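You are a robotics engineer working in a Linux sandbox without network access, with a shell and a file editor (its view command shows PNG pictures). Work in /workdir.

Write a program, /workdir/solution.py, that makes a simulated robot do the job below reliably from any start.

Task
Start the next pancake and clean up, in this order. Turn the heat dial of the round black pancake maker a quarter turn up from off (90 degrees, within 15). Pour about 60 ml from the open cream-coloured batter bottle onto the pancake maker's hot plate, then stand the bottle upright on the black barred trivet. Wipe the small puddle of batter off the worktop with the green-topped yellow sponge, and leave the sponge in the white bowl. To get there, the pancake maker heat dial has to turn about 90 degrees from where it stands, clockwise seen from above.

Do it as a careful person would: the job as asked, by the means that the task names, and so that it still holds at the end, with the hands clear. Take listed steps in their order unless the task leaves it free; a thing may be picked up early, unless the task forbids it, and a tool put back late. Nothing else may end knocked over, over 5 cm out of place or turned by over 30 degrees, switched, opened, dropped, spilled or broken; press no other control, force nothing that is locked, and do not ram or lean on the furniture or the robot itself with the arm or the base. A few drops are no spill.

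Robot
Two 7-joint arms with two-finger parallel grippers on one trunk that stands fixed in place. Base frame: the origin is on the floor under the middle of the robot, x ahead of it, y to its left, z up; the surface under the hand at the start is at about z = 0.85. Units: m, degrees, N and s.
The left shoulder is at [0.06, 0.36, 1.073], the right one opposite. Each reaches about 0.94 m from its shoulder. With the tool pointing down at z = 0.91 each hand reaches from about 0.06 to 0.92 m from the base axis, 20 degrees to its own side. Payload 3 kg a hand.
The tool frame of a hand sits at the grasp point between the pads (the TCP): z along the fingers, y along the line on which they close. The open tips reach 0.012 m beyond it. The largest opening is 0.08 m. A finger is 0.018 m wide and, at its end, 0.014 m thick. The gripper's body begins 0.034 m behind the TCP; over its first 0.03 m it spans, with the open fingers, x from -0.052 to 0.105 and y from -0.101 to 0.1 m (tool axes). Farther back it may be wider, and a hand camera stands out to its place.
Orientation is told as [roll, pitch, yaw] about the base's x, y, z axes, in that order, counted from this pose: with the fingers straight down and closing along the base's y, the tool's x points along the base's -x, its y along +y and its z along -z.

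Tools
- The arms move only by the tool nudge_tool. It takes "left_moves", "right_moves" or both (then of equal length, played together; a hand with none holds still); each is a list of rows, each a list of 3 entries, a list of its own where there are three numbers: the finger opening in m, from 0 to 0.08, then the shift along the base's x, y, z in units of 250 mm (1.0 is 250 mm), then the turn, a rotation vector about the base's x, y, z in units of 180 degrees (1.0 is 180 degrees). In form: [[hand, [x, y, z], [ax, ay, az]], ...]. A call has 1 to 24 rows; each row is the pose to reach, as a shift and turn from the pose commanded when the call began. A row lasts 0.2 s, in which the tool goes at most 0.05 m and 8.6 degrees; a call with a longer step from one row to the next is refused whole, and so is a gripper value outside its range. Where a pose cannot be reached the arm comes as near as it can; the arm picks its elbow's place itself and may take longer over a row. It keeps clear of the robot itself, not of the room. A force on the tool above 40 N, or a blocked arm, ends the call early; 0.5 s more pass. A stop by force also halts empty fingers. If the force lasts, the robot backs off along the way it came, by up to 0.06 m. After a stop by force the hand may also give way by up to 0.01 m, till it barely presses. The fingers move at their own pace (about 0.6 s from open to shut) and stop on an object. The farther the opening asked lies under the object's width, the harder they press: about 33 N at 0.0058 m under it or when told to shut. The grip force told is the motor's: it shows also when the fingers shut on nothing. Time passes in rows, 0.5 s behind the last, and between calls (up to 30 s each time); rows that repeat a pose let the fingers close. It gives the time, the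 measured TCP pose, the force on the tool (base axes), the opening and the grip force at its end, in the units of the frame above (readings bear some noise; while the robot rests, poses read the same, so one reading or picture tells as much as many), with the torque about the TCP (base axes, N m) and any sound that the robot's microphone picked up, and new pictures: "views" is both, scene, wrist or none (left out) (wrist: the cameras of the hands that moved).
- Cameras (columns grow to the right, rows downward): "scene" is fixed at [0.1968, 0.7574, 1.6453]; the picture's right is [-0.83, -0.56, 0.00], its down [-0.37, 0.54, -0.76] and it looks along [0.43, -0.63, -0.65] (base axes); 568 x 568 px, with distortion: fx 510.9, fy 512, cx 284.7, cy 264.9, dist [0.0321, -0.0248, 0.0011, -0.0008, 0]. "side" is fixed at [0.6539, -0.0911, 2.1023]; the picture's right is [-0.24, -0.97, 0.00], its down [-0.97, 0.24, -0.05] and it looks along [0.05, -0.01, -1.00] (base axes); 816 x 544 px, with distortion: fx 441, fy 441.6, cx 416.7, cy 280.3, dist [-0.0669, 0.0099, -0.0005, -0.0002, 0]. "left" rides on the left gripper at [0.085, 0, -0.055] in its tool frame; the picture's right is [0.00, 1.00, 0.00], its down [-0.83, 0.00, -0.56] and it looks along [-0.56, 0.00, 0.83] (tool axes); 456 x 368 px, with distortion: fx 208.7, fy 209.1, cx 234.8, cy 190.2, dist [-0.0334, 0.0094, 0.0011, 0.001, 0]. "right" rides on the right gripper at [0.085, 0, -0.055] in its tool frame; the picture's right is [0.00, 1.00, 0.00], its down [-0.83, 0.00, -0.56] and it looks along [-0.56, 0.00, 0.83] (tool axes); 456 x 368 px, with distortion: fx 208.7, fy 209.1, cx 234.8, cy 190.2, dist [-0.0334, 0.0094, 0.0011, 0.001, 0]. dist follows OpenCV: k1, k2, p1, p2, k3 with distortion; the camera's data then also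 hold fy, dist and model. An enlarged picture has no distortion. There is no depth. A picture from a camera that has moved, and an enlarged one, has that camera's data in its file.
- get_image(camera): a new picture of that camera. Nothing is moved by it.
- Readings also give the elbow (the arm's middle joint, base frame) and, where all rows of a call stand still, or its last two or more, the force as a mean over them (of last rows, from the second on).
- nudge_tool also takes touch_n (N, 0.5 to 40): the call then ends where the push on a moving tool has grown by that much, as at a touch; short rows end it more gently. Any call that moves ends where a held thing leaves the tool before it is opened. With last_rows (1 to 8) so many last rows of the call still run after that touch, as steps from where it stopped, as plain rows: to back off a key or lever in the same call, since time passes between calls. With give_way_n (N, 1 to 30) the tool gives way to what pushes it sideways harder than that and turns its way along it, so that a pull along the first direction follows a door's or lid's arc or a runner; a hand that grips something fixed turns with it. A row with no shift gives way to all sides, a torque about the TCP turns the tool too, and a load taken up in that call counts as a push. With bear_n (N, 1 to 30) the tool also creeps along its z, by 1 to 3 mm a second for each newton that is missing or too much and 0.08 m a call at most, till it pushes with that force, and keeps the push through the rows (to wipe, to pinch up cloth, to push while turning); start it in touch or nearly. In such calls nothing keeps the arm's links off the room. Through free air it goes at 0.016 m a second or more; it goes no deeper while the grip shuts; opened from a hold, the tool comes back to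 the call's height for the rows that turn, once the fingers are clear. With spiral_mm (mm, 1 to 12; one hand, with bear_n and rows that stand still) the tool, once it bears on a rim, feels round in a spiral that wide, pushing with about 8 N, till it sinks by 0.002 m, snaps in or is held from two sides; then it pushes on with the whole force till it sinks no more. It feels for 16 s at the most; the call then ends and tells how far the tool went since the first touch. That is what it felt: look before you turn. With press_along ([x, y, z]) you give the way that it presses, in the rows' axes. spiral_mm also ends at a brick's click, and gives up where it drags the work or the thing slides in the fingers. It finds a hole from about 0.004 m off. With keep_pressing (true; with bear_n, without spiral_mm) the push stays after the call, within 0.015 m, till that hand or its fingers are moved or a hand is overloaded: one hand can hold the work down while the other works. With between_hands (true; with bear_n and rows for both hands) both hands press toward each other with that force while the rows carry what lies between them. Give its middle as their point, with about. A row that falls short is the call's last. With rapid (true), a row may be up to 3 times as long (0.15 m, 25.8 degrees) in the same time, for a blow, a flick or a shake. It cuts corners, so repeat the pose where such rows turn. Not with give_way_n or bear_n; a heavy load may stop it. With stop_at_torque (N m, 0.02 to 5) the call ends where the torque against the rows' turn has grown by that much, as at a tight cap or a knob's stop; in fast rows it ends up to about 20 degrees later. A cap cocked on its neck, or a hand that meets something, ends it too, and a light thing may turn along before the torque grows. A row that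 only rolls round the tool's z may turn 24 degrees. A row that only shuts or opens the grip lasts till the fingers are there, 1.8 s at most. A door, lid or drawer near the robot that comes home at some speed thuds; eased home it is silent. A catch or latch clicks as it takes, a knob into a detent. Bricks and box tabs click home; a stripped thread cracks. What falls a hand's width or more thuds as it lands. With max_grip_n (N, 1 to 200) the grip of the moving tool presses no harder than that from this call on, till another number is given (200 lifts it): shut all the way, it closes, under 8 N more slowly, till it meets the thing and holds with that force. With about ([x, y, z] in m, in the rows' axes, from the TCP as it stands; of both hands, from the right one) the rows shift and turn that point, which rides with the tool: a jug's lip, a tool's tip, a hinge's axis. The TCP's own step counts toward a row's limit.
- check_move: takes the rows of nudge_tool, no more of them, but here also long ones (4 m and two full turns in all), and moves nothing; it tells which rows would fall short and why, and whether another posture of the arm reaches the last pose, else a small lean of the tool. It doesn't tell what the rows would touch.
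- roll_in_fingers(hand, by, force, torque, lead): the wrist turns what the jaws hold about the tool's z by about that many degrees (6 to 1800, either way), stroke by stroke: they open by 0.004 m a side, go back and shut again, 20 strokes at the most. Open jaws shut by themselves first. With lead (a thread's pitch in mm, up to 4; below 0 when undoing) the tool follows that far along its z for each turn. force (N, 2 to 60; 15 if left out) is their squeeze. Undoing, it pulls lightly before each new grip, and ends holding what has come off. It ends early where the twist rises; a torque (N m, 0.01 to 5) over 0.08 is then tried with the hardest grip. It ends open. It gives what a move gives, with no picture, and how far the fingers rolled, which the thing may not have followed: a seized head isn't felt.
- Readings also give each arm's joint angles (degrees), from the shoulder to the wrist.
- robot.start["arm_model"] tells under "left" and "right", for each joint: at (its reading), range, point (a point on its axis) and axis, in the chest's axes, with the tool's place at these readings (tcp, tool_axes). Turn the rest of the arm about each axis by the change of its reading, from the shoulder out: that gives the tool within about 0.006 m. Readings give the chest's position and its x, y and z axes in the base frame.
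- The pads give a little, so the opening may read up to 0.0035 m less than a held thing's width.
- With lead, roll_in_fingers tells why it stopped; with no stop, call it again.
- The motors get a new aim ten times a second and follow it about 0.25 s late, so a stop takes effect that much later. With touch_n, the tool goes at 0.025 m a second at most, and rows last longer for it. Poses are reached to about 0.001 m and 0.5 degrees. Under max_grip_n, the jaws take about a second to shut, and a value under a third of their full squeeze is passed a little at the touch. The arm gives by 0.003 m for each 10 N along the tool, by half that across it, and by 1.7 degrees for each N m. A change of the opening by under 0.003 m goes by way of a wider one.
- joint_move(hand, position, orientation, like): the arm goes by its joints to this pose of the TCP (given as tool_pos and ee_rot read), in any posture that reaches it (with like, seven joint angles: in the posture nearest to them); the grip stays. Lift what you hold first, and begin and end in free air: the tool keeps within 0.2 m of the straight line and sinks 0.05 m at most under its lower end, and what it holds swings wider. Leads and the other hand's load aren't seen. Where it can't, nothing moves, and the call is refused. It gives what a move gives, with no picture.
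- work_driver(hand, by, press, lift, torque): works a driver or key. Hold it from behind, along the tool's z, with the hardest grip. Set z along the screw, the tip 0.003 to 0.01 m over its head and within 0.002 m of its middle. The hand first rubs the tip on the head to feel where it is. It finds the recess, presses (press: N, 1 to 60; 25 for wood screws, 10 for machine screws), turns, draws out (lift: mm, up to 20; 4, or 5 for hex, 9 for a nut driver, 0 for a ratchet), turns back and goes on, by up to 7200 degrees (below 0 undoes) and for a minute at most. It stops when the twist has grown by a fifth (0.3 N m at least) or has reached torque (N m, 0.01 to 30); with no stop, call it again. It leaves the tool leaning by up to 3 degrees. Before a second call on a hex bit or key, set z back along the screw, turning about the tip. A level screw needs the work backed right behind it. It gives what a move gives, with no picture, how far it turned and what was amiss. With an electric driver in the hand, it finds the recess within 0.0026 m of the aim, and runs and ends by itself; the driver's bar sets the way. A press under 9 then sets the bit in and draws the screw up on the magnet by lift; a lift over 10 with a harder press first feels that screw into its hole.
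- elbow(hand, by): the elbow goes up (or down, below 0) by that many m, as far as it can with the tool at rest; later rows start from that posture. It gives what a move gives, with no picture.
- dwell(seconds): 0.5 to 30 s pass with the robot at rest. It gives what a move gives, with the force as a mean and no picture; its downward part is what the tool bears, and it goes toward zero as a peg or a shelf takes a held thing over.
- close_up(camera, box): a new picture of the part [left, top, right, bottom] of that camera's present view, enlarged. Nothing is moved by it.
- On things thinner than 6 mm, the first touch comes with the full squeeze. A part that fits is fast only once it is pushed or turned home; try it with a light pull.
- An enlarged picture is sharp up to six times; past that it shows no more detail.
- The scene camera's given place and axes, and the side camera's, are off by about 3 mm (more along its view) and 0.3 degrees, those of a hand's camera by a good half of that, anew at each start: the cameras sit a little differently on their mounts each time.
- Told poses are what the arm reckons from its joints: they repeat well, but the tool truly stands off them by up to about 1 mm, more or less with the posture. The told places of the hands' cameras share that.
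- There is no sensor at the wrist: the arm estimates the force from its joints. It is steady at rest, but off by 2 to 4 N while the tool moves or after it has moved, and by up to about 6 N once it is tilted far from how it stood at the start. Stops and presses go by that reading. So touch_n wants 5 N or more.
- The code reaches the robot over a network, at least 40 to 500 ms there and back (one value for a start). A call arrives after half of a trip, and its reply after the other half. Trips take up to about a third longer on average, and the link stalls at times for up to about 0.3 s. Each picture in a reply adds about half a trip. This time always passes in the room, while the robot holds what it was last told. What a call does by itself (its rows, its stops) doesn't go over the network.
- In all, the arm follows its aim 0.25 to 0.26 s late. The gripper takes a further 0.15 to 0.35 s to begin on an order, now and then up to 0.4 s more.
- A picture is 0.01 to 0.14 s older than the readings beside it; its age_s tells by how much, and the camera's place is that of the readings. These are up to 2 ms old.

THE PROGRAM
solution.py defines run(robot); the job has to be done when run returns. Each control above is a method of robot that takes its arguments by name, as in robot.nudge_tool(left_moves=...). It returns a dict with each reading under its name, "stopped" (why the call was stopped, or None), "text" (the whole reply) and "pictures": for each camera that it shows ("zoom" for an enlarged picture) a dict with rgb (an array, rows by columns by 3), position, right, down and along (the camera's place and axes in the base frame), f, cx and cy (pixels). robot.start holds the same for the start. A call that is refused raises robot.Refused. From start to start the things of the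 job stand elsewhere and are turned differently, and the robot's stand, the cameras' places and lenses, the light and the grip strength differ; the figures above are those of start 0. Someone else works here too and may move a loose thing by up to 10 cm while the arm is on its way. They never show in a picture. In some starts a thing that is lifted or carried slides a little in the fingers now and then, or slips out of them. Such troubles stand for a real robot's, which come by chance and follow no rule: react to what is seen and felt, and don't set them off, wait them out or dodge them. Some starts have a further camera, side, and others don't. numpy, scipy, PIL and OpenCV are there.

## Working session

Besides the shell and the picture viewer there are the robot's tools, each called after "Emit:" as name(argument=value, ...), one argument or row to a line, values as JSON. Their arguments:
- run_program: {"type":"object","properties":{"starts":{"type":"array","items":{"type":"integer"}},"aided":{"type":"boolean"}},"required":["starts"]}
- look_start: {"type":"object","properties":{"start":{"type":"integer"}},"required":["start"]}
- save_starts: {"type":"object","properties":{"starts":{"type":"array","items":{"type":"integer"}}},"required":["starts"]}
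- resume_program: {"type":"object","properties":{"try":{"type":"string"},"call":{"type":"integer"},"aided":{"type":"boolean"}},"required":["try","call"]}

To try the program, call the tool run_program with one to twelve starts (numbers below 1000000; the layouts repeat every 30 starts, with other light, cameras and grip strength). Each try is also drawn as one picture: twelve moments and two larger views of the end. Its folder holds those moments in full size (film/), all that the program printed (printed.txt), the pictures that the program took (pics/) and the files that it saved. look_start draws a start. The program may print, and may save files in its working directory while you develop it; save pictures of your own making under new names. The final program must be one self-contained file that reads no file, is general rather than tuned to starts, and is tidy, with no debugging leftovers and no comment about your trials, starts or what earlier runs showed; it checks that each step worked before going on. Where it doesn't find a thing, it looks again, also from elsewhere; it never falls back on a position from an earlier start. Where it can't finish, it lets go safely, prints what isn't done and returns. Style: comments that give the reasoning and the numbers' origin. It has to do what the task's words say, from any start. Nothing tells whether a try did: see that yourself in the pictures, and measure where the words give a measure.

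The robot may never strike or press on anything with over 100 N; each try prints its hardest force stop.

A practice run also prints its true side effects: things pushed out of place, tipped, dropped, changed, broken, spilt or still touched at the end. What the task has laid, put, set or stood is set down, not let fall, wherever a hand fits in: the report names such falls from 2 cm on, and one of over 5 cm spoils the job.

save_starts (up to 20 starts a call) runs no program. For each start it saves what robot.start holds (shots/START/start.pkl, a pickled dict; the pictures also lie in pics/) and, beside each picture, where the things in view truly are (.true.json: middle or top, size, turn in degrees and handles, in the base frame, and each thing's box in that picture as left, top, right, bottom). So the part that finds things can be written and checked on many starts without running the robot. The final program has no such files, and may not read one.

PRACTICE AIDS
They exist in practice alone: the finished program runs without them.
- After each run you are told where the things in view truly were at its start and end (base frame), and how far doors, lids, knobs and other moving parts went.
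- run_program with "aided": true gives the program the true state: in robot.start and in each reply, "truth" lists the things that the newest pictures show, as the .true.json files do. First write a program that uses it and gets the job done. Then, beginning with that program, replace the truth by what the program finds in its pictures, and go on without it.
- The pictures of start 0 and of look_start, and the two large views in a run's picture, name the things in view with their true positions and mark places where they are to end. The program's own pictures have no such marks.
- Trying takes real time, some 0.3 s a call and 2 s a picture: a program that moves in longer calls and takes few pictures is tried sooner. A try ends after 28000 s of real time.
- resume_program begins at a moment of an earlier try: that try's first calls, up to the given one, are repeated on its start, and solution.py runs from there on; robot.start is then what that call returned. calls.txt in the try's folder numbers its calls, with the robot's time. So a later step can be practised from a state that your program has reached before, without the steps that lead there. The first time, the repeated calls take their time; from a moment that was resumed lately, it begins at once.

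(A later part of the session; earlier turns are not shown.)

Emit:
run_program(
  starts=[0,1,8,11],
)

```text
start 0: the program ran to its end; ended at 501 s after 171 calls; force stops 0; side effects: batter was dropped, not set down; sponge was laid on the spill, not wiped over it; picture: runs/015_start0/film.png
truly, at the start (base frame, m): pancake maker heat dial middle [0.506, 0.342, 0.894], turned to 0.0 degrees (shut 0.0, open 180.0); batter bottle middle [0.541, 0.017, 0.956], turned -113.0 degrees; pancake maker middle [0.659, 0.295, 0.883], turned 163.0 degrees; trivet middle [0.447, -0.428, 0.859], turned 113.0 degrees; sponge middle [0.447, -0.233, 0.866]; cereal bowl middle [0.909, -0.358, 0.884], turned 102.0 degrees; pancake middle [0.756, -0.1, 0.86]; dinner plate middle [0.755, -0.1, 0.861], turned 180.0 degrees
truly, at the end (base frame, m): pancake maker heat dial middle [0.506, 0.342, 0.894], turned to 90.0 degrees (shut 0.0, open 180.0); batter bottle middle [0.521, 0.049, 0.956], turned -106.0 degrees; pancake maker middle [0.659, 0.295, 0.883], turned 163.0 degrees; trivet middle [0.447, -0.428, 0.859], turned 113.0 degrees; sponge middle [0.447, -0.233, 0.866]; cereal bowl middle [0.909, -0.358, 0.884], turned 102.0 degrees; pancake middle [0.756, -0.1, 0.86]; dinner plate middle [0.755, -0.1, 0.861], turned 180.0 degrees
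truly, parts that move: pancake maker heat dial turns from 0 (shut) to 180 (open) degrees: 0 at the start, 0 to 90.1 on the way, 90 at the end
    t460.0 l [0.6892 0.3461 1.2682] F[-0.9 -0.7 -1.5] o0.0796  
  travel watch/l [None, 0.0, 7.0, 0.038, 53.0, 80.0] q[ 17.  33. -41.  47.  37. 118.  53.] [0.6892 0.3461 1.2682]
    spot pancake maker None True [0.6767 0.2884 0.912 ] [0.838]
    spot trivet 0.02 False [ 0.444 -0.428  0.868] [0.]
      t466.0 l [0.5693 0.0994 1.2678] F[-0.6  2.2  0.9] o0.0796  
  travel watch/l [None, 0.0, 5.0, 0.045, 56.0, 80.0] q[ 45.  22. -31.  60.  18. 119.  21.] [0.5693 0.0994 1.2678]
    spot pancake maker None True [0.6721 0.2846 0.912 ] [0.785]
    spot dinner plate None True [ 0.7557 -0.0983  0.872 ] [0.72]
    spot sponge None True [  0.4459  -0.23   170.112 ] [0.064 0.091]
    spot trivet 0.02 False [ 0.444 -0.428  0.868] [0.597]
      t471.9 l [0.5684 0.4999 1.2679] F[-0.5  0.5  2.2] o0.0796  
  travel watch/l [None, 0.0, 5.0, 0.043, 70.0, 80.0] q[ 26.  13. -47.  74.   3. 114. -21.] [0.5684 0.4999 1.2679]
    spot pancake maker None True [0.6763 0.2936 0.912 ] [0.755]
    spot dinner plate None True [ 0.7524 -0.0972  0.872 ] [0.74]
    spot trivet 0.02 False [ 0.444 -0.428  0.868] [0.]
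      t479.0 l [ 0.5493 -0.1079  1.2212] F[1.4 1.  1.7] o0.0796  
  travel watch/l [None, 0.0, 22.0, 0.044, 9.0, 80.0] q[ 55.  19. -18.  74.  14.  81. -53.] [ 0.5493 -0.1079  1.2212]
    spot dinner plate None True [ 0.756  -0.0955  0.872 ] [0.803]
    spot sponge None True [  0.4478  -0.2313 169.9729] [0.063 0.091]
    spot trivet 0.02 False [ 0.444 -0.428  0.868] [0.553]
Setback: the trivet is not to be seen.
      t482.0 l [ 0.5497 -0.1075  1.2214] F[0.6 1.  1.1] o0.0796  
      t483.0 r [ 0.4379 -0.4114  1.0147] F[-1.3  1.4 -2.5] o0.0746  
      t487.9 r [0.5392 0.0234 1.0048] F[-2.3 -0.1 -2.3] o0.0746  
  travel put_back/r [None, 0.0, 0.0, 0.009, 1.0, 1.0] q[ 38.  36.  25. 103. -90. 110. -42.] [0.5392 0.0234 1.0048]
      t492.7 r [0.5395 0.0236 0.9522] F[-1.9 -0.1 -0.9] o0.0746 stopped in row 20 (right hand): the force on the tool changed by as much as was asked; the commanded pose now lies on the row's line, as far along as the tool got 
      t494.1 r [0.5393 0.0239 0.9523] F[-3.   1.3  2.9] o0.0801  
      t495.3 r [0.5397 0.0234 0.9522] F[-2.5  1.1  1.7] o0.0801  
      t496.5 l [ 0.55   -0.1076  1.2213] F[0.5 0.3 0.5] o0.0796  
      t497.9 r [0.522  0.0408 0.9522] F[-0.9  0.8  2.6] o0.0801  
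      t500.7 r [0.5219 0.041  1.201 ] F[-2.4 -0.4  0. ] o0.0801  ['heard: thud']
Not done: standing the bottle on the trivet, wiping up the puddle, leaving the sponge in the bowl.

start 1: the program ran to its end; ended at 585 s after 240 calls; force stops 0; side effects: batter is still touched; sponge was laid on the spill, not wiped over it; picture: runs/015_start1/film.png
truly, at the start (base frame, m): pancake maker heat dial middle [0.506, 0.391, 0.894], turned to 0.0 degrees (shut 0.0, open 180.0); batter bottle middle [0.403, -0.02, 0.956], turned -77.0 degrees; pancake maker middle [0.659, 0.345, 0.883], turned 163.0 degrees; trivet middle [0.434, -0.347, 0.859], turned 176.0 degrees; sponge middle [0.784, -0.237, 0.866]; cereal bowl middle [0.766, -0.441, 0.884], turned 74.0 degrees
truly, at the end (base frame, m): pancake maker heat dial middle [0.506, 0.391, 0.894], turned to 90.2 degrees (shut 0.0, open 180.0); batter bottle middle [0.422, -0.283, 1.202], turned -140.0 degrees; pancake maker middle [0.659, 0.345, 0.883], turned 163.0 degrees; trivet middle [0.434, -0.347, 0.859], turned 176.0 degrees; sponge middle [0.784, -0.237, 0.866]; cereal bowl middle [0.766, -0.441, 0.884], turned 74.0 degrees; pancake middle [0.756, -0.05, 0.86]; dinner plate middle [0.755, -0.05, 0.861], turned 180.0 degrees
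truly, parts that move: pancake maker heat dial turns from 0 (shut) to 180 (open) degrees: 0 at the start, 0 to 90.2 on the way, 90.2 at the end
e [ 0.4373 -0.3359  0.868 ] [0.219]
      t548.9 l [0.5686 0.1    1.2685] F[0.3 0.7 2.2] o0.0800  
  travel watch/l [None, 0.0, 5.0, 0.013, 63.0, 80.0] q[ 56.  26. -48.  60.  25. 120.  16.] [0.5686 0.1    1.2685]
    spot pancake maker None True [0.6704 0.3289 0.912 ] [0.776]
    spot bowl None True [ 0.7633 -0.4387  0.918 ] [0.851]
    spot dinner plate None True [ 0.752 -0.049  0.872] [0.882]
    spot sponge None True [  0.7706  -0.2393 149.6487] [0.048 0.081]
    spot trivet 0.02 False [ 0.4373 -0.3359  0.868 ] [0.507]
      t554.8 l [0.5687 0.5005 1.268 ] F[-0.2 -0.2  0.8] o0.0800  
  travel watch/l [None, 0.0, 5.0, 0.043, 72.0, 80.0] q[ 34.  17. -59.  74.   7. 115. -24.] [0.5687 0.5005 1.268 ]
    spot pancake maker None True [0.6765 0.3408 0.912 ] [0.783]
    spot dinner plate None True [ 0.7525 -0.046   0.872 ] [0.835]
    spot trivet 0.02 False [ 0.4373 -0.3359  0.868 ] [0.]
      t562.4 l [ 0.5498 -0.0172  1.159 ] F[1.3 0.3 0.3] o0.0800  
  travel watch/l [None, 0.0, 32.0, 0.043, 7.0, 80.0] q[ 68.   3. -36. 108.  28.  59. -71.] [ 0.5498 -0.0172  1.159 ]
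    spot bowl None True [ 0.763 -0.438  0.918] [0.65]
    spot dinner plate None True [ 0.7536 -0.0532  0.872 ] [0.661]
    spot sponge None True [  0.7797  -0.2333 173.5933] [0.059 0.088]
    spot trivet 0.02 False [ 0.4373 -0.3359  0.868 ] [0.404]
Setback: the trivet is not to be seen.
      t565.4 l [ 0.5499 -0.0172  1.159 ] F[0.4 0.8 0. ] o0.0800  
      t566.8 l [ 0.5505 -0.0057  1.1822] F[ 2.3 -1.4  0.2] o0.0800  
      t567.8 l [ 0.5503 -0.0061  1.1999] F[2.1 1.2 2.2] o0.0800  
      t569.2 r [ 0.4306 -0.319   1.0327] F[-1.7  1.2 -1.9] o0.0752  
      t571.3 r [ 0.4265 -0.2873  1.0231] F[-0.9  1.8 -2.3] o0.0730  
  travel put_back/r [None, 0.0, 0.0, 0.027, 1.0, 1.0] q[ 19. -11.  27. 161. -83.  88. -29.] [ 0.4265 -0.2873  1.0231]
      t575.9 r [ 0.4271 -0.2873  0.9723] F[-0.8  5.5 -1.4] o0.0726 stopped in row 19 (right hand): the force on the tool changed by as much as was asked; the commanded pose now lies on the row's line, as far along as the tool got 
      t577.5 r [ 0.4269 -0.287   0.9722] F[-1.2  5.6  1. ] o0.0800  
      t578.8 r [ 0.4269 -0.287   0.9722] F[-1.   5.6  1. ] o0.0800  
      t580.0 l [ 0.55   -0.0061  1.2001] F[ 2.1 -0.2  1.7] o0.0800  
      t581.5 r [ 0.4112 -0.2685  0.9719] F[-0.8  4.  -2.1] o0.0800  
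      t584.4 r [ 0.4113 -0.2688  1.1998] F[-0.8  3.  -2. ] o0.0800  
Not done: standing the bottle on the trivet, wiping up the puddle, leaving the sponge in the bowl.

start 8: the program ran to its end; ended at 199 s after 93 calls; force stops 0; side effects: sponge was laid on the spill, not wiped over it; picture: runs/015_start8/film.png
truly, at the start (base frame, m): pancake maker heat dial middle [0.606, 0.291, 0.894], turned to 0.0 degrees (shut 0.0, open 180.0); batter bottle middle [0.482, -0.083, 0.956], turned -86.0 degrees; pancake maker middle [0.759, 0.245, 0.883], turned 163.0 degrees; trivet middle [0.56, -0.35, 0.859], turned 180.0 degrees; sponge middle [0.69, -0.25, 0.866]; cereal bowl middle [0.83, -0.503, 0.884], turned 167.0 degrees
truly, at the end (base frame, m): pancake maker heat dial middle [0.606, 0.291, 0.894], turned to 89.2 degrees (shut 0.0, open 180.0); batter bottle middle [0.485, -0.084, 0.956], turned -83.0 degrees; pancake maker middle [0.759, 0.245, 0.883], turned 163.0 degrees; trivet middle [0.56, -0.35, 0.859], turned 180.0 degrees; sponge middle [0.69, -0.25, 0.866]; cereal bowl middle [0.83, -0.503, 0.884], turned 167.0 degrees; pancake middle [0.856, -0.15, 0.86]; dinner plate middle [0.855, -0.15, 0.861], turned 180.0 degrees
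truly, parts that move: pancake maker heat dial turns from 0 (shut) to 180 (open) degrees: 0 at the start, 0 to 89.2 on the way, 89.2 at the end
 by 0.021 m and 0.0 degrees)']
      t173.4 r [ 0.5509 -0.3321  1.015 ] F[ 3.4 -2.9 -6.2] o0.0796  
Setback: the left arm has no clear way.
      t175.2 l [ 0.6709 -0.0785  1.1787] F[-0.8 -0.8  0. ] o0.0797  
      t176.1 l [ 0.6707 -0.0772  1.1808] F[-1.1 -0.3 -0.1] o0.0797  ['left hand out of reach, approached as far as the arm can: row 1 (row 1: the arm is stretched; short by 0.006 m and 0.0 degrees)']
      t176.9 l [ 0.67   -0.0763  1.1837] F[-1.1 -0.5 -0.7] o0.0797  ['left hand out of reach, approached as far as the arm can: row 1 (row 1: the arm is stretched; short by 0.017 m and 0.0 degrees)']
      t177.7 r [ 0.5509 -0.3321  1.015 ] F[ 3.8 -2.9 -5.6] o0.0796  
Setback: the left arm has no clear way.
      t179.7 l [ 0.67   -0.0763  1.1834] F[-0.9 -0.7 -0.3] o0.0797  
      t180.5 l [ 0.6698 -0.0749  1.1856] F[-0.2 -0.7 -0.4] o0.0797  ['left hand out of reach, approached as far as the arm can: row 1 (row 1: the arm is stretched; short by 0.006 m and 0.0 degrees)']
      t181.3 l [ 0.6691 -0.0742  1.1872] F[-0.4 -0.1 -0.1] o0.0797  ['left hand out of reach, approached as far as the arm can: row 1 (row 1: the arm is stretched; short by 0.012 m and 0.0 degrees)']
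      t182.2 r [ 0.5509 -0.3321  1.015 ] F[ 4.  -2.3 -5. ] o0.0796  
      t185.6 r [ 0.4731 -0.0705  1.0048] F[ 4.9 -2.9 -5.7] o0.0796  
  travel put_back/r [None, 0.0, 0.0, 0.021, 1.0, 1.0] q[ 31.  24.  31. 123. -80. 111. -32.] [ 0.4731 -0.0705  1.0048]
      t190.3 r [ 0.4734 -0.0708  0.9455] F[ 3.7 -1.6 -2.1] o0.0796  
      t191.3 r [ 0.4734 -0.0707  0.9454] F[ 4.6 -2.   0. ] o0.0800  
      t192.3 r [ 0.4733 -0.0707  0.9454] F[ 4.7 -2.1 -0.2] o0.0800  
      t193.3 l [ 0.6694 -0.074   1.1871] F[-1.3 -0.2  0.1] o0.0797  
      t194.2 l [ 0.6693 -0.0727  1.1888] F[-1.4 -0.3 -0.6] o0.0797  ['left hand out of reach, approached as far as the arm can: row 1 (row 1: the arm is stretched; short by 0.006 m and 0.0 degrees)']
      t195.0 l [ 0.6685 -0.0718  1.1909] F[-1.   0.2 -0.7] o0.0797  ['left hand out of reach, approached as far as the arm can: row 1 (row 1: the arm is stretched; short by 0.009 m and 0.0 degrees)']
      t196.2 r [ 0.4573 -0.0516  0.9455] F[ 4.8 -3.1 -2.9] o0.0800  
      t198.5 r [ 0.4573 -0.0524  1.1238] F[ 4.1 -1.7 -4. ] o0.0800  ['right hand out of reach, approached as far as the arm can: row 8 (row 8: the arm would meet the other arm; short by 0.007 m and 0.0 degrees)']
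Not done: standing the bottle on the trivet, wiping up the puddle, leaving the sponge in the bowl.

start 11: the program ran to its end; ended at 431 s after 159 calls; force stops 0; side effects: sponge was laid on the spill, not wiped over it; picture: runs/015_start11/film.png
truly, at the start (base frame, m): pancake maker heat dial middle [0.606, 0.342, 0.894], turned to 0.0 degrees (shut 0.0, open 180.0); batter bottle middle [0.522, -0.029, 0.956], turned 9.0 degrees; pancake maker middle [0.759, 0.295, 0.883], turned 163.0 degrees; trivet middle [0.585, -0.484, 0.859], turned -94.0 degrees; sponge middle [0.603, -0.259, 0.866]; cereal bowl middle [0.93, -0.419, 0.884], turned -151.0 degrees
truly, at the end (base frame, m): pancake maker heat dial middle [0.605, 0.342, 0.894], turned to 89.3 degrees (shut 0.0, open 180.0); batter bottle middle [0.511, -0.012, 0.956], turned 13.0 degrees; pancake maker middle [0.759, 0.295, 0.883], turned 163.0 degrees; trivet middle [0.585, -0.484, 0.859], turned -94.0 degrees; sponge middle [0.603, -0.259, 0.866]; cereal bowl middle [0.93, -0.419, 0.884], turned -151.0 degrees
truly, parts that move: pancake maker heat dial turns from 0 (shut) to 180 (open) degrees: 0 at the start, 0 to 89.3 on the way, 89.3 at the end
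t 0.02 False [ 0.582 -0.479  0.868] [0.]
      t395.3 l [0.5691 0.1001 1.2686] F[ 0.   0.7 -1.6] o0.0800  
  travel watch/l [None, 0.0, 5.0, 0.013, 65.0, 80.0] q[ 23.  20.   2.  60.   8. 117.  27.] [0.5691 0.1001 1.2686]
    spot pancake maker None True [0.7656 0.2776 0.912 ] [0.749]
    spot bowl None True [ 0.923 -0.418  0.918] [0.846]
    spot dinner plate None True [ 0.8492 -0.0996  0.872 ] [0.908]
    spot sponge None True [ 0.5989 -0.2561 93.6308] [0.061 0.092]
    spot trivet 0.02 False [ 0.582 -0.479  0.868] [0.343]
      t400.8 l [0.5691 0.5002 1.2688] F[-0.5  0.9 -1.1] o0.0800  
  travel watch/l [None, 0.0, 5.0, 0.043, 70.0, 80.0] q[ -1.  10. -14.  74.  -3. 114. -16.] [0.5691 0.5002 1.2688]
    spot pancake maker None True [0.7666 0.2981 0.912 ] [0.694]
    spot dinner plate None True [ 0.8456 -0.0968  0.872 ] [0.67]
    spot trivet 0.02 False [ 0.582 -0.479  0.868] [0.]
      t407.7 l [ 0.5503 -0.0181  1.1596] F[ 0.   2.2 -0.2] o0.0800  
  travel watch/l [None, 0.0, 32.0, 0.043, 10.0, 80.0] q[ 23.   2.   9. 108.  25.  58. -69.] [ 0.5503 -0.0181  1.1596]
    spot bowl None True [ 0.9227 -0.4153  0.918 ] [0.693]
    spot dinner plate None True [ 0.852 -0.101  0.872] [0.727]
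    spot sponge None True [ 0.6002 -0.2529 94.4587] [0.06  0.091]
    spot trivet 0.02 False [ 0.582 -0.479  0.868] [0.447]
Setback: the trivet is not to be seen.
      t410.6 l [ 0.5502 -0.0177  1.1598] F[ 0.   1.3 -0.6] o0.0800  
      t411.8 l [ 0.5505 -0.0062  1.1819] F[ 0.1 -0.6  0.5] o0.0800  
      t412.6 l [ 0.5504 -0.0067  1.1998] F[ 0.   0.5 -1. ] o0.0800  
      t413.4 r [ 0.5763 -0.4623  1.0148] F[-1.9 -0.2 -3.7] o0.0734  
      t419.1 r [ 0.5168 -0.0195  1.0049] F[-3.4 -0.8 -2.4] o0.0734  
  travel put_back/r [None, 0.0, 0.0, 0.008, 1.0, 1.0] q[ 45.  30.  15. 109. -80. 108. -39.] [ 0.5168 -0.0195  1.0049]
      t423.5 r [ 0.5169 -0.0186  0.9563] F[-1.6  1.5 -4.1] o0.0733 stopped in row 19 (right hand): the force on the tool changed by as much as was asked; the commanded pose now lies on the row's line, as far along as the tool got 
      t424.8 r [ 0.5165 -0.0192  0.9561] F[-1.5  2.4 -1. ] o0.0800  
      t425.8 r [ 0.5165 -0.0193  0.956 ] F[-1.5  1.9 -1.1] o0.0800  
      t426.8 l [ 0.5503 -0.0067  1.2   ] F[-0.6 -1.8  1.2] o0.0800  
      t428.1 r [0.501  0.     0.9561] F[-1.4  0.3 -3.9] o0.0800  
      t430.7 r [0.4968 0.0055 1.1963] F[ -7.    9.2 -10.9] o0.0800  
Not done: standing the bottle on the trivet, wiping up the puddle, leaving the sponge in the bowl.
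```

```bash
cd /workdir && ls runs/015_start0 runs/015_start0/pics | head -60 | tr '\n' ' '; head -130 runs/015_start0/printed.txt | cut -c1-170
```

```text
runs/015_start0: calls.txt film film.png pics printed.txt solution.py  runs/015_start0/pics: 000_left.json 000_left.png 000_right.json 000_right.png 000_scene.json 000_scene.png 000_side.json 000_side.png 004_right.json 004_right.png 007_right.json 007_right.png 011_left.json 011_left.png 014_left.json 014_left.png 015_zoom.json 015_zoom.png 018_left.json 018_left.png 019_zoom.json 019_zoom.png 031_left.json 031_left.png 032_zoom.json 032_zoom.png 036_right.json 036_right.png 039_right.json 039_right.png 042_right.json 042_right.png 045_right.json 045_right.png 047_right.json 047_right.png 050_right.json 050_right.png 056_right.json 056_right.png 065_right.json 065_right.png 067_right.json 067_right.png 071_right.json 071_right.png 073_right.json 073_right.png 075_right.json 075_right.png 078_right.json     spot pancake maker None True [0.6858 0.2773 0.912 ] [0.671]
    spot trivet None True [ 0.446 -0.441  0.868] [0.617]
    spot dinner plate None True [ 0.7602 -0.1147  0.872 ] [0.701]
    spot bottle None True [0.542 0.005 0.85 ] [0.918 0.826]
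    spot sponge None True [  0.4454  -0.2405 167.9381] [0.063 0.09 ]
    spot pancake maker None True [0.678  0.2894 0.912 ] [0.841]
    spot dinner plate None True [ 0.755 -0.098  0.872] [0.748]
    spot bottle None True [0.542 0.02  0.85 ] [0.63  0.589]
    spot trivet None True [ 0.446 -0.428  0.868] [0.713]
    spot bowl None True [ 0.9047 -0.3607  0.918 ] [0.842]
    spot dinner plate None True [ 0.7513 -0.1033  0.872 ] [0.932]
      t8.2 l [0.4497 0.5999 1.2499] F[ 1.2 -0.9  1. ] o0.0801  
  travel park/l [None, 0.0, 0.0, 0.043, 1.0, 1.0] q[ -9. -19. -19. 112.  -6.  87. -26.] [0.4497 0.5999 1.2499]
      t12.1 r [ 0.5489 -0.0334  1.268 ] F[ 1.  -0.3  1.5] o0.0801  
  travel watch/r [None, 0.0, 7.0, 0.012, 55.0, 80.0] q[ 25.  26.  19.  52. -16. 121. -22.] [ 0.5489 -0.0334  1.268 ]
    spot pancake maker None True [0.6725 0.2703 0.912 ] [0.741]
    spot bowl None True [ 0.907 -0.36   0.918] [0.609]
    spot dinner plate None True [ 0.755 -0.103  0.872] [0.932]
    spot sponge None True [  0.4476  -0.2338 170.1603] [0.062 0.091]
      t19.4 r [ 0.6693 -0.3766  1.2681] F[-0.5 -0.3  1.6] o0.0801  
  travel watch/r [None, 0.0, 3.0, 0.043, 60.0, 80.0] q[ -4.  22.  -5.  58.  18. 111.  56.] [ 0.6693 -0.3766  1.2681]
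    spot trivet None True [ 0.445 -0.426  0.868] [0.783]
    spot bowl None True [ 0.904 -0.358  0.918] [0.892]
    spot dinner plate None True [ 0.751 -0.101  0.872] [0.937]
    spot sponge None True [  0.4443  -0.2322 169.3936] [0.062 0.092]
      t24.5 r [ 0.5994 -0.3797  1.2498] F[-0.3 -1.4 -0.4] o0.0801  
  travel park/r [None, 0.0, 0.0, 0.038, 1.0, 1.0] q[-1. -3. -1. 96.  0. 87. -2.] [ 0.5994 -0.3797  1.2498]
      t28.3 l [0.6823 0.2861 1.2671] F[0.8 1.7 1.7] o0.0801  
  travel watch/l [None, 0.0, 7.0, 0.014, 58.0, 80.0] q[  3.  24.  -3.  56.  19. 109.  64.] [0.6823 0.2861 1.2671]
    spot pancake maker None True [0.6768 0.2888 0.912 ] [0.83]
    spot dinner plate None True [ 0.751 -0.101  0.872] [0.769]
    find_panel 163.0 [0.898]
      t33.7 l [0.5089 0.3405 0.9742] F[0.6 1.1 0.1] o0.0801  
  travel read/l [None, 0.0, 0.0, 0.028, 1.0, 1.0] q[  4.  -4.  -0. 136.  -3.  58. -12.] [0.5089 0.3405 0.9742]
    read_dial (array([0.5078, 0.3426, 0.8896]), np.float64(0.0)) [0.405 0.93 ]
      t38.8 l [0.4863 0.3887 0.9582] F[ 2.2 -0.2 -0.6] o0.0801  
  travel read/l [None, 0.0, 0.0, 0.041, 1.0, 1.0] q[ -5.  -7. -11. 147.  50.  55.  14.] [0.4863 0.3887 0.9582]
    read_dial (array([0.5055, 0.3414, 0.8888]), np.float64(0.5)) [0.405 0.915]
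      t42.4 l [0.473  0.3511 0.9714] F[2.5 2.7 0.3] o0.0801  
  travel turn_dial/l [None, 0.0, 0.0, 0.02, 1.0, 1.0] q[ -6. -20.  12. 164.  36.  15.  46.] [0.473  0.3511 0.9714]
      t43.9 l [0.485  0.3481 0.9442] F[1.3 2.2 1.1] o0.0303  
      t46.3 l [0.5001 0.3433 0.9072] F[-0.3  1.8  2. ] o0.0303  
      t49.5 l [0.5001 0.3434 0.9072] F[-0.2  0.9  2.3] o0.0078  
      t53.0 l [0.5001 0.3433 0.9072] F[-0.4  1.6  2. ] o0.0078  
      t54.4 l [0.5001 0.3433 0.9072] F[0.4 1.2 1.5] o0.0299  
      t56.0 l [0.4732 0.3516 0.9711] F[0.6 1.5 0.2] o0.0299  
      t59.0 l [0.5096 0.3408 0.9738] F[-0.1  1.5  0.8] o0.0796  
  travel read/l [None, 0.0, 0.0, 0.032, 1.0, 1.0] q[-17.  -4.  21. 136.  -1.  58. -13.] [0.5096 0.3408 0.9738]
    read_dial (array([0.5077, 0.3427, 0.8895]), np.float64(90.0)) [0.404 0.972]
The heat dial stands at 90 degrees.
      t63.4 l [0.4497 0.6006 1.2494] F[-0.3  2.1  1.3] o0.0796  
  travel park/l [None, 0.0, 0.0, 0.041, 1.0, 1.0] q[-30. -18.  -1. 112.  -1.  86. -31.] [0.4497 0.6006 1.2494]
      t67.2 r [0.5583 0.0109 1.2683] F[-0.3 -0.6  2. ] o0.0801  
  travel watch/r [None, 0.0, 4.0, 0.016, 50.0, 80.0] q[ 20.  23.  15.  58.  12. 107.  68.] [0.5583 0.0109 1.2683]
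    spot pancake maker None True [0.672 0.281 0.912] [0.738]
    spot trivet None True [ 0.443 -0.425  0.868] [0.671]
    spot bowl None True [ 0.9044 -0.3588  0.918 ] [0.722]
    spot dinner plate None True [ 0.751 -0.101  0.872] [0.918]
    spot sponge None True [  0.4434  -0.2322 169.9969] [0.062 0.091]
    spot bottle 0.02 False [0.542 0.02  0.85 ] [0.963 0.428]
      t72.1 r [ 0.5586 -0.05    1.2684] F[-1.1 -1.1  0.5] o0.0801  
  travel watch/r [None, 0.0, 5.0, 0.045, 54.0, 80.0] q[ 17.  24.  17.  55.   4. 118.  35.] [ 0.5586 -0.05    1.2684]
    spot pancake maker None True [0.6674 0.2719 0.912 ] [0.617]
    spot trivet None True [ 0.444 -0.427  0.868] [0.715]
    spot dinner plate None True [ 0.751 -0.103  0.872] [0.926]
    spot sponge None True [  0.4445  -0.2341 170.4084] [0.062 0.091]
    spot bottle 0.02 False [0.542 0.02  0.85 ] [0.951 0.374]
      t77.8 r [ 0.6688 -0.3766  1.2677] F[-0.2 -1.6  0.5] o0.0801  
  travel watch/r [None, 0.0, 3.0, 0.044, 58.0, 80.0] q[ -7.  22.  -1.  58.  16. 111.  57.] [ 0.6688 -0.3766  1.2677]
    spot trivet None True [ 0.445 -0.426  0.868] [0.787]
    spot bowl None True [ 0.905 -0.358  0.918] [0.896]
    spot dinner plate None True [ 0.751 -0.101  0.872] [0.937]
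    spot sponge None True [  0.4443  -0.2321 169.5025] [0.062 0.092]
    spot bottle 0.02 False [0.542 0.02  0.85 ] [0.]
      t83.5 r [ 0.6571 -0.3001  1.2211] F[-0.2 -1.5  1. ] o0.0801  
  travel watch/r [None, 0.0, 25.0, 0.044, 19.0, 80.0] q[  0.  -0.   6. 100.  -1.  70.   6.] [ 0.6571 -0.3001  1.2211]
    spot bowl None True [ 0.904 -0.36   0.918] [0.866]
    spot dinner plate None True [ 0.753 -0.103  0.872] [0.939]
    spot bottle 0.02 False [0.542 0.02  0.85 ] [0.]
      t88.4 r [ 0.4979 -0.4998  1.2681] F[ 0.  -0.2  0.8] o0.0801  
  travel watch/r [None, 0.0, 5.0, 0.032, 67.0, 80.0] q[ -9.  -4.  -6.  92.  -6. 111. -16.] [ 0.4979 -0.4998  1.2681]
    spot trivet None True [ 0.446 -0.43   0.868] [0.862]
    spot bowl None True [ 0.906 -0.361  0.918] [0.867]
    spot dinner plate None True [ 0.7513 -0.1033  0.872 ] [0.824]
    spot sponge None True [  0.4457  -0.2364 169.8271] [0.063 0.091]
    spot bottle 0.02 False [0.542 0.02  0.85 ] [0.]
      t93.5 r [ 0.469  -0.1998  1.2682] F[-0.5 -0.5  0.7] o0.0801  
  travel watch/r [None, 0.0, 5.0, 0.045, 58.0, 80.0] q[  5.  -8.  12.  96.   7. 110.  18.] [ 0.469  -0.1998  1.2682]
    spot trivet None True [ 0.444 -0.428  0.868] [0.886]
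    spot bowl None True [ 0.904 -0.361  0.918] [0.845]
    spot dinner plate None True [ 0.751 -0.103  0.872] [0.929]
    spot bottle None True [0.54  0.015 0.85 ] [0.896 0.598]
    spot sponge None True [  0.4444  -0.2347 169.8411] [0.061 0.091]
      t101.4 r [0.439  0.0628 1.1589] F[-0.8 -0.5  1.7] o0.0801  
      t102.6 r [0.4375 0.0741 1.1546] F[-1.2  0.3  3.3] o0.0801  
  travel take_bottle/r [None, 0.0, 10.0, 0.015, 11.0, 22.0] q[ 36.  14.  38. 114. -89. 106. -53.] [0.4375 0.0741 1.1546]
      t103.6 r [0.4374 0.074  1.1549] F[-1.2  0.4  2.9] o0.0801  
    fit_bottle [0.558 0.003 0.85 ] [0.579]
Setback: the bottle is no longer where it was.
      t105.4 r [0.4374 0.074  1.1549] F[-1.3  0.6  3. ] o0.0801  
      t106.6 l [0.4501 0.6    1.2499] F[0.5 0.5 0.6] o0.0796  
      t108.0 r [0.4161 0.0867 1.1543] F[-0.6 -0.1  2.1] o0.0801  
      t109.2 r [0.4159 0.0869 1.1998] F[-1.4  0.8  0.7] o0.0801  
      t110.8 l [0.4501 0.6    1.2499] F[0.2 0.3 1.2] o0.0796  
  travel park/l [None, 0.0, 0.0, 0.048, 1.0, 1.0] q[-30. -18.  -1. 112.  -1.  86. -31.] [0.4501 0.6    1.2499]
      t115.0 r [0.5308 0.031  1.2683] F[-1.3 -1.6  0. ] o0.0801  
  travel watch/r [None, 0.0, 9.0, 0.021, 47.0, 80.0] q[ 18.  18.  37.  69. -29. 103. -71.] [0.5308 0.031  1.2683]
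    spot pancake maker None True [0.6781 0.2775 0.912 ] [0.699]
    spot dinner plate None True [ 0.755 -0.099  0.872] [0.935]
    spot sponge None True [  0.4492  -0.2306 169.4718] [0.063 0.091]
    spot bottle 0.02 False [0.54  0.015 0.85 ] [0.951 0.415]
      t120.5 r [ 0.5491 -0.0341  1.2675] F[-1.3 -0.9  1.5] o0.0801  
  travel watch/r [None, 0.0, 7.0, 0.012, 60.0, 80.0] q[ 20.  27.  28.  52. -19. 121. -21.] [ 0.5491 -0.0341  1.2675]
    spot pancake maker None True [0.674  0.2723 0.912 ] [0.725]
    spot bowl None True [ 0.9067 -0.3593  0.918 ] [0.622]
    spot dinner plate None True [ 0.755 -0.103  0.872] [0.934]
    spot bottle None True [0.542 0.015 0.85 ] [0.959 0.471]
    spot sponge None True [  0.4479  -0.2336 170.2624] [0.062 0.091]
      t127.0 r [0.4391 0.0743 1.1552] F[-0.4  0.4  2.3] o0.0801  
  travel take_bottle/r [None, 0.0, 10.0, 0.018, 16.0, 22.0] q[ 42.  14.  32. 114. -88. 105. -53.] [0.4391 0.0743 1.1552]
      t128.0 r [0.4392 0.0743 1.1549] F[-0.3  0.4  2.2] o0.0801  
    fit_bottle [0.556 0.014 0.85 ] [0.564]
      t130.4 r [0.4539 0.0735 1.0451] F[-1.5  0.4  2.1] o0.0801  
    fit_bottle [0.5432 0.0192 0.85  ] [0.743]
      t132.8 r [0.4407 0.0785 0.9452] F[-1.  -0.7  2.7] o0.0801  
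    fit_bottle [0.5412 0.0192 0.85  ] [0.917]
      t134.7 r [0.4862 0.051  0.9454] F[-1.9  1.8  2.9] o0.0801  
    fit_bottle [0.5407 0.0192 0.85  ] [0.895]
      t136.6 r [0.508  0.0384 0.9445] F[-2.8  0.7  1.7] o0.0801  
      t138.8 r [0.53   0.0256 0.9448] F[-3.9  1.9  4.4] o0.0801  
```

```bash
cd /workdir && sed -n 131,185p runs/015_start0/printed.txt | grep -v "None True" | cut -c1-150; for s in 0 1 8 11; do echo "== $s"; grep -v "^  " runs/015_start$s/printed.txt | uniq -c; grep -E "batter [0-9]|fit_bottle" runs/015_start$s/printed.txt | tr '\n' ';' | cut -c1-900; echo; grep -m1 "spot trivet 0.02" runs/015_start$s/printed.txt; done
```

```text
      t141.2 r [0.5301 0.0254 0.9452] F[-2.4  2.6  3.5] o0.0779  
      t142.9 r [0.5301 0.0253 0.9452] F[-1.8  0.9  3.4] o0.0801  
      t143.9 r [0.5175 0.0323 0.9453] F[-0.9  1.5  2.5] o0.0801  
      t145.6 r [0.5218 0.0419 0.9445] F[-1.1 -1.2  3.8] o0.0801  
      t147.8 r [0.5395 0.0233 0.945 ] F[-2.8  0.4  2. ] o0.0801  
      t149.2 r [0.5395 0.0232 0.9452] F[-2.3  0.8  2.5] o0.0794  
      t150.6 r [0.5393 0.0235 0.9544] F[-1.8  1.1 -1.2] o0.0794  
      t152.7 r [0.5393 0.0235 1.0449] F[-0.1  1.5 -3.1] o0.0792  
      t156.7 l [0.6831 0.289  1.2683] F[0.2 2.1 1.2] o0.0796  
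  travel watch/l [None, 0.0, 7.0, 0.014, 51.0, 80.0] q[-10.  26.  16.  55.  11. 109.  68.] [0.6831 0.289  1.2683]
      t161.9 r [0.6588 0.1534 1.0446] F[-1.  -0.9 -1.4] o0.0779  
  travel pour/r [None, 0.0, 0.0, 0.01, 5.0, 5.0] q[  31.   37.   23.   95. -126.   67.  -48.] [0.6588 0.1534 1.0446]
    spot pancake maker 0.02 True [0.676  0.2864 0.912 ] [0.842]
      t166.8 r [0.6592 0.1536 1.0447] F[-2.1  0.1 -1.5] o0.0779  
      t171.3 r [0.6588 0.1531 1.0448] F[ 0.1 -0.7 -1.2] o0.0779  
      t174.9 r [0.6589 0.1537 1.0449] F[-1.9 -0.7 -2. ] o0.0751  
    batter 175.3 cm2 [0.6813 0.2884 0.9196]
About 63 ml of batter are on the hot plate.
      t182.5 l [0.4499 0.6003 1.2495] F[2.  0.5 1. ] o0.0796  
  travel park/l [None, 0.0, 0.0, 0.035, 1.0, 1.0] q[-32. -18.  -0. 112.   0.  86. -32.] [0.4499 0.6003 1.2495]
      t188.3 r [ 0.4634 -0.3457  1.0118] F[-1.3  1.5 -1.9] o0.0751  
      t189.9 r [ 0.4377 -0.411   1.0073] F[-0.5  0.9 -3.1] o0.0751  
  travel stand_bottle/r [None, 0.0, 5.0, 0.017, 7.0, 13.0] q[ 15.  -5.  11. 158. -84.  92. -26.] [ 0.4377 -0.411   1.0073]
    spot trivet 0.02 False [ 0.444 -0.428  0.868] [0.452]
      t210.1 l [ 0.5818 -0.1899  1.1524] F[-0.6 -0.9  1.4] o0.0796  
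  travel watch/l [None, 0.0, 71.0, 0.014, 6.0, 80.0] q[ 23.  42.  31.  54.   5.  81. -75.] [ 0.5818 -0.1899  1.1524]
    spot trivet 0.02 False [ 0.444 -0.428  0.868] [0.568]
      t218.2 l [0.6773 0.2841 1.2546] F[0.6 0.  1.7] o0.0796  
      t219.8 l [0.6893 0.3463 1.2678] F[-1.4  0.2  1.5] o0.0796  
  travel watch/l [None, 0.0, 7.0, 0.038, 53.0, 80.0] q[ -4.  28.  -1.  50.  17. 113.  60.] [0.6893 0.3463 1.2678]
    spot trivet 0.02 False [ 0.444 -0.428  0.868] [0.]
      t225.5 l [0.5691 0.0995 1.2685] F[-1.   2.7  1.5] o0.0796  
  travel watch/l [None, 0.0, 5.0, 0.045, 56.0, 80.0] q[ 15.  20.  13.  60.   5. 117.  29.] [0.5691 0.0995 1.2685]
    spot trivet 0.02 False [ 0.444 -0.428  0.868] [0.615]
      t231.4 l [0.5683 0.5005 1.268 ] F[ 0.1 -1.   1.4] o0.0796  
  travel watch/l [None, 0.0, 5.0, 0.043, 70.0, 80.0] q[-10.  10.  -4.  74.  -4. 114. -15.] [0.5683 0.5005 1.268 ]
    spot trivet 0.02 False [ 0.444 -0.428  0.868] [0.]
      t238.7 l [ 0.5498 -0.1071  1.2218] F[0.2 1.  1.8] o0.0796  
  travel watch/l [None, 0.0, 22.0, 0.044, 9.0, 80.0] q[ 22.  19.  25.  75.  -0.  80. -45.] [ 0.5498 -0.1071  1.2218]
    spot trivet 0.02 False [ 0.444 -0.428  0.868] [0.567]
Setback: the trivet is not to be seen.
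      t241.7 l [ 0.5498 -0.1071  1.2216] F[0.3 1.1 1.8] o0.0796  
      t242.7 r [ 0.4377 -0.4109  1.0146] F[-1.9  1.3 -1.4] o0.0750  
      t247.6 l [0.4501 0.6002 1.2501] F[ 0.   1.2 -0.2] o0.0796  
  travel park/l [None, 0.0, 0.0, 0.037, 1.0, 1.0] q[-19. -18. -10. 112.  -3.  86. -29.] [0.4501 0.6002 1.2501]
== 0
      1 The heat dial stands at 90 degrees.
      1 Setback: the bottle is no longer where it was.
      1 About 63 ml of batter are on the hot plate.
      5 Setback: the trivet is not to be seen.
      1 Not done: standing the bottle on the trivet, wiping up the puddle, leaving the sponge in the bowl.
    fit_bottle [0.558 0.003 0.85 ] [0.579];    fit_bottle [0.556 0.014 0.85 ] [0.564];    fit_bottle [0.5432 0.0192 0.85  ] [0.743];    fit_bottle [0.5412 0.0192 0.85  ] [0.917];    fit_bottle [0.5407 0.0192 0.85  ] [0.895];    batter 175.3 cm2 [0.6813 0.2884 0.9196];

    spot trivet 0.02 False [ 0.444 -0.428  0.868] [0.452]
== 1
      1 The heat dial stands at 90 degrees.
      1 Setback: the fingers get no firm hold of the bottle.
      1 Setback: the right arm did not get through: out of reach.
      1 About 66 ml of batter are on the hot plate.
      1 Setback: the bottle does not stand wholly on the trivet.
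      1 Setback: the fingers get no firm hold of the bottle.
      3 Setback: the trivet is not to be seen.
      1 Not done: standing the bottle on the trivet, wiping up the puddle, leaving the sponge in the bowl.
    fit_bottle [ 0.4025 -0.02    0.85  ] [0.646];    fit_bottle [ 0.3991 -0.0194  0.85  ] [0.791];    fit_bottle [ 0.3991 -0.0194  0.85  ] [0.927];    fit_bottle [ 0.4011 -0.0204  0.85  ] [0.856];    fit_bottle [ 0.4313 -0.0437  0.85  ] [0.581];    fit_bottle [ 0.442 -0.055  0.85 ] [0.582];    fit_bottle [ 0.429  -0.0425  0.85  ] [0.742];    fit_bottle [ 0.429  -0.0425  0.85  ] [0.898];    fit_bottle [ 0.432  -0.0455  0.85  ] [0.86];    batter 182.5 cm2 [0.6791 0.3414 0.9196];    fit_bottle [ 0.4152 -0.2742  0.868 ] [0.595];    fit_bottle [ 0.4058 -0.2665  0.868 ] [0.815];    fit_bottle [ 0.4098 -0.2705  0.868 ] [0.904];    fit_bottle [ 0.4088 -0.2685  0.868 ] [0.834];    fit_bottle [ 0.445 -0.304  0.868] [0.716];    fit_bottle [ 0.435 -0.296  0.868] [0.808];    fit_bottle [ 0.434  -0.2945  0.868 ] [0.934];    fit_bottle [ 0.435  -0.2965  0.868 ] [0.833];

    spot trivet 0.02 False [ 0.433 -0.345  0.868] [0.557]
== 8
      1 The heat dial stands at 88 degrees.
      1 About 62 ml of batter are on the hot plate.
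      1 Setback: the trivet is not to be seen.
      4 Setback: the left arm has no clear way.
      1 Not done: standing the bottle on the trivet, wiping up the puddle, leaving the sponge in the bowl.
    fit_bottle [ 0.487 -0.086  0.85 ] [0.713];    fit_bottle [ 0.482  -0.0815  0.85  ] [0.913];    fit_bottle [ 0.481  -0.0805  0.85  ] [0.984];    fit_bottle [ 0.481  -0.0805  0.85  ] [0.876];    batter 171.2 cm2 [0.7814 0.2532 0.9196];

    spot trivet 0.02 False [ 0.557 -0.349  0.868] [0.471]
== 11
      1 The heat dial stands at 89 degrees.
      1 Setback: the bottle is no longer where it was.
      1 About 59 ml of batter are on the hot plate.
      5 Setback: the trivet is not to be seen.
      1 Not done: standing the bottle on the trivet, wiping up the puddle, leaving the sponge in the bowl.
    fit_bottle [ 0.5405 -0.026   0.85  ] [0.636];    fit_bottle [ 0.5295 -0.035   0.85  ] [0.65];    fit_bottle [ 0.522 -0.027  0.85 ] [0.771];    fit_bottle [ 0.524 -0.027  0.85 ] [0.938];    fit_bottle [ 0.5245 -0.0285  0.85  ] [0.822];    batter 162.8 cm2 [0.799  0.2918 0.9196];

    spot trivet 0.02 False [ 0.582 -0.479  0.868] [0.483]
```

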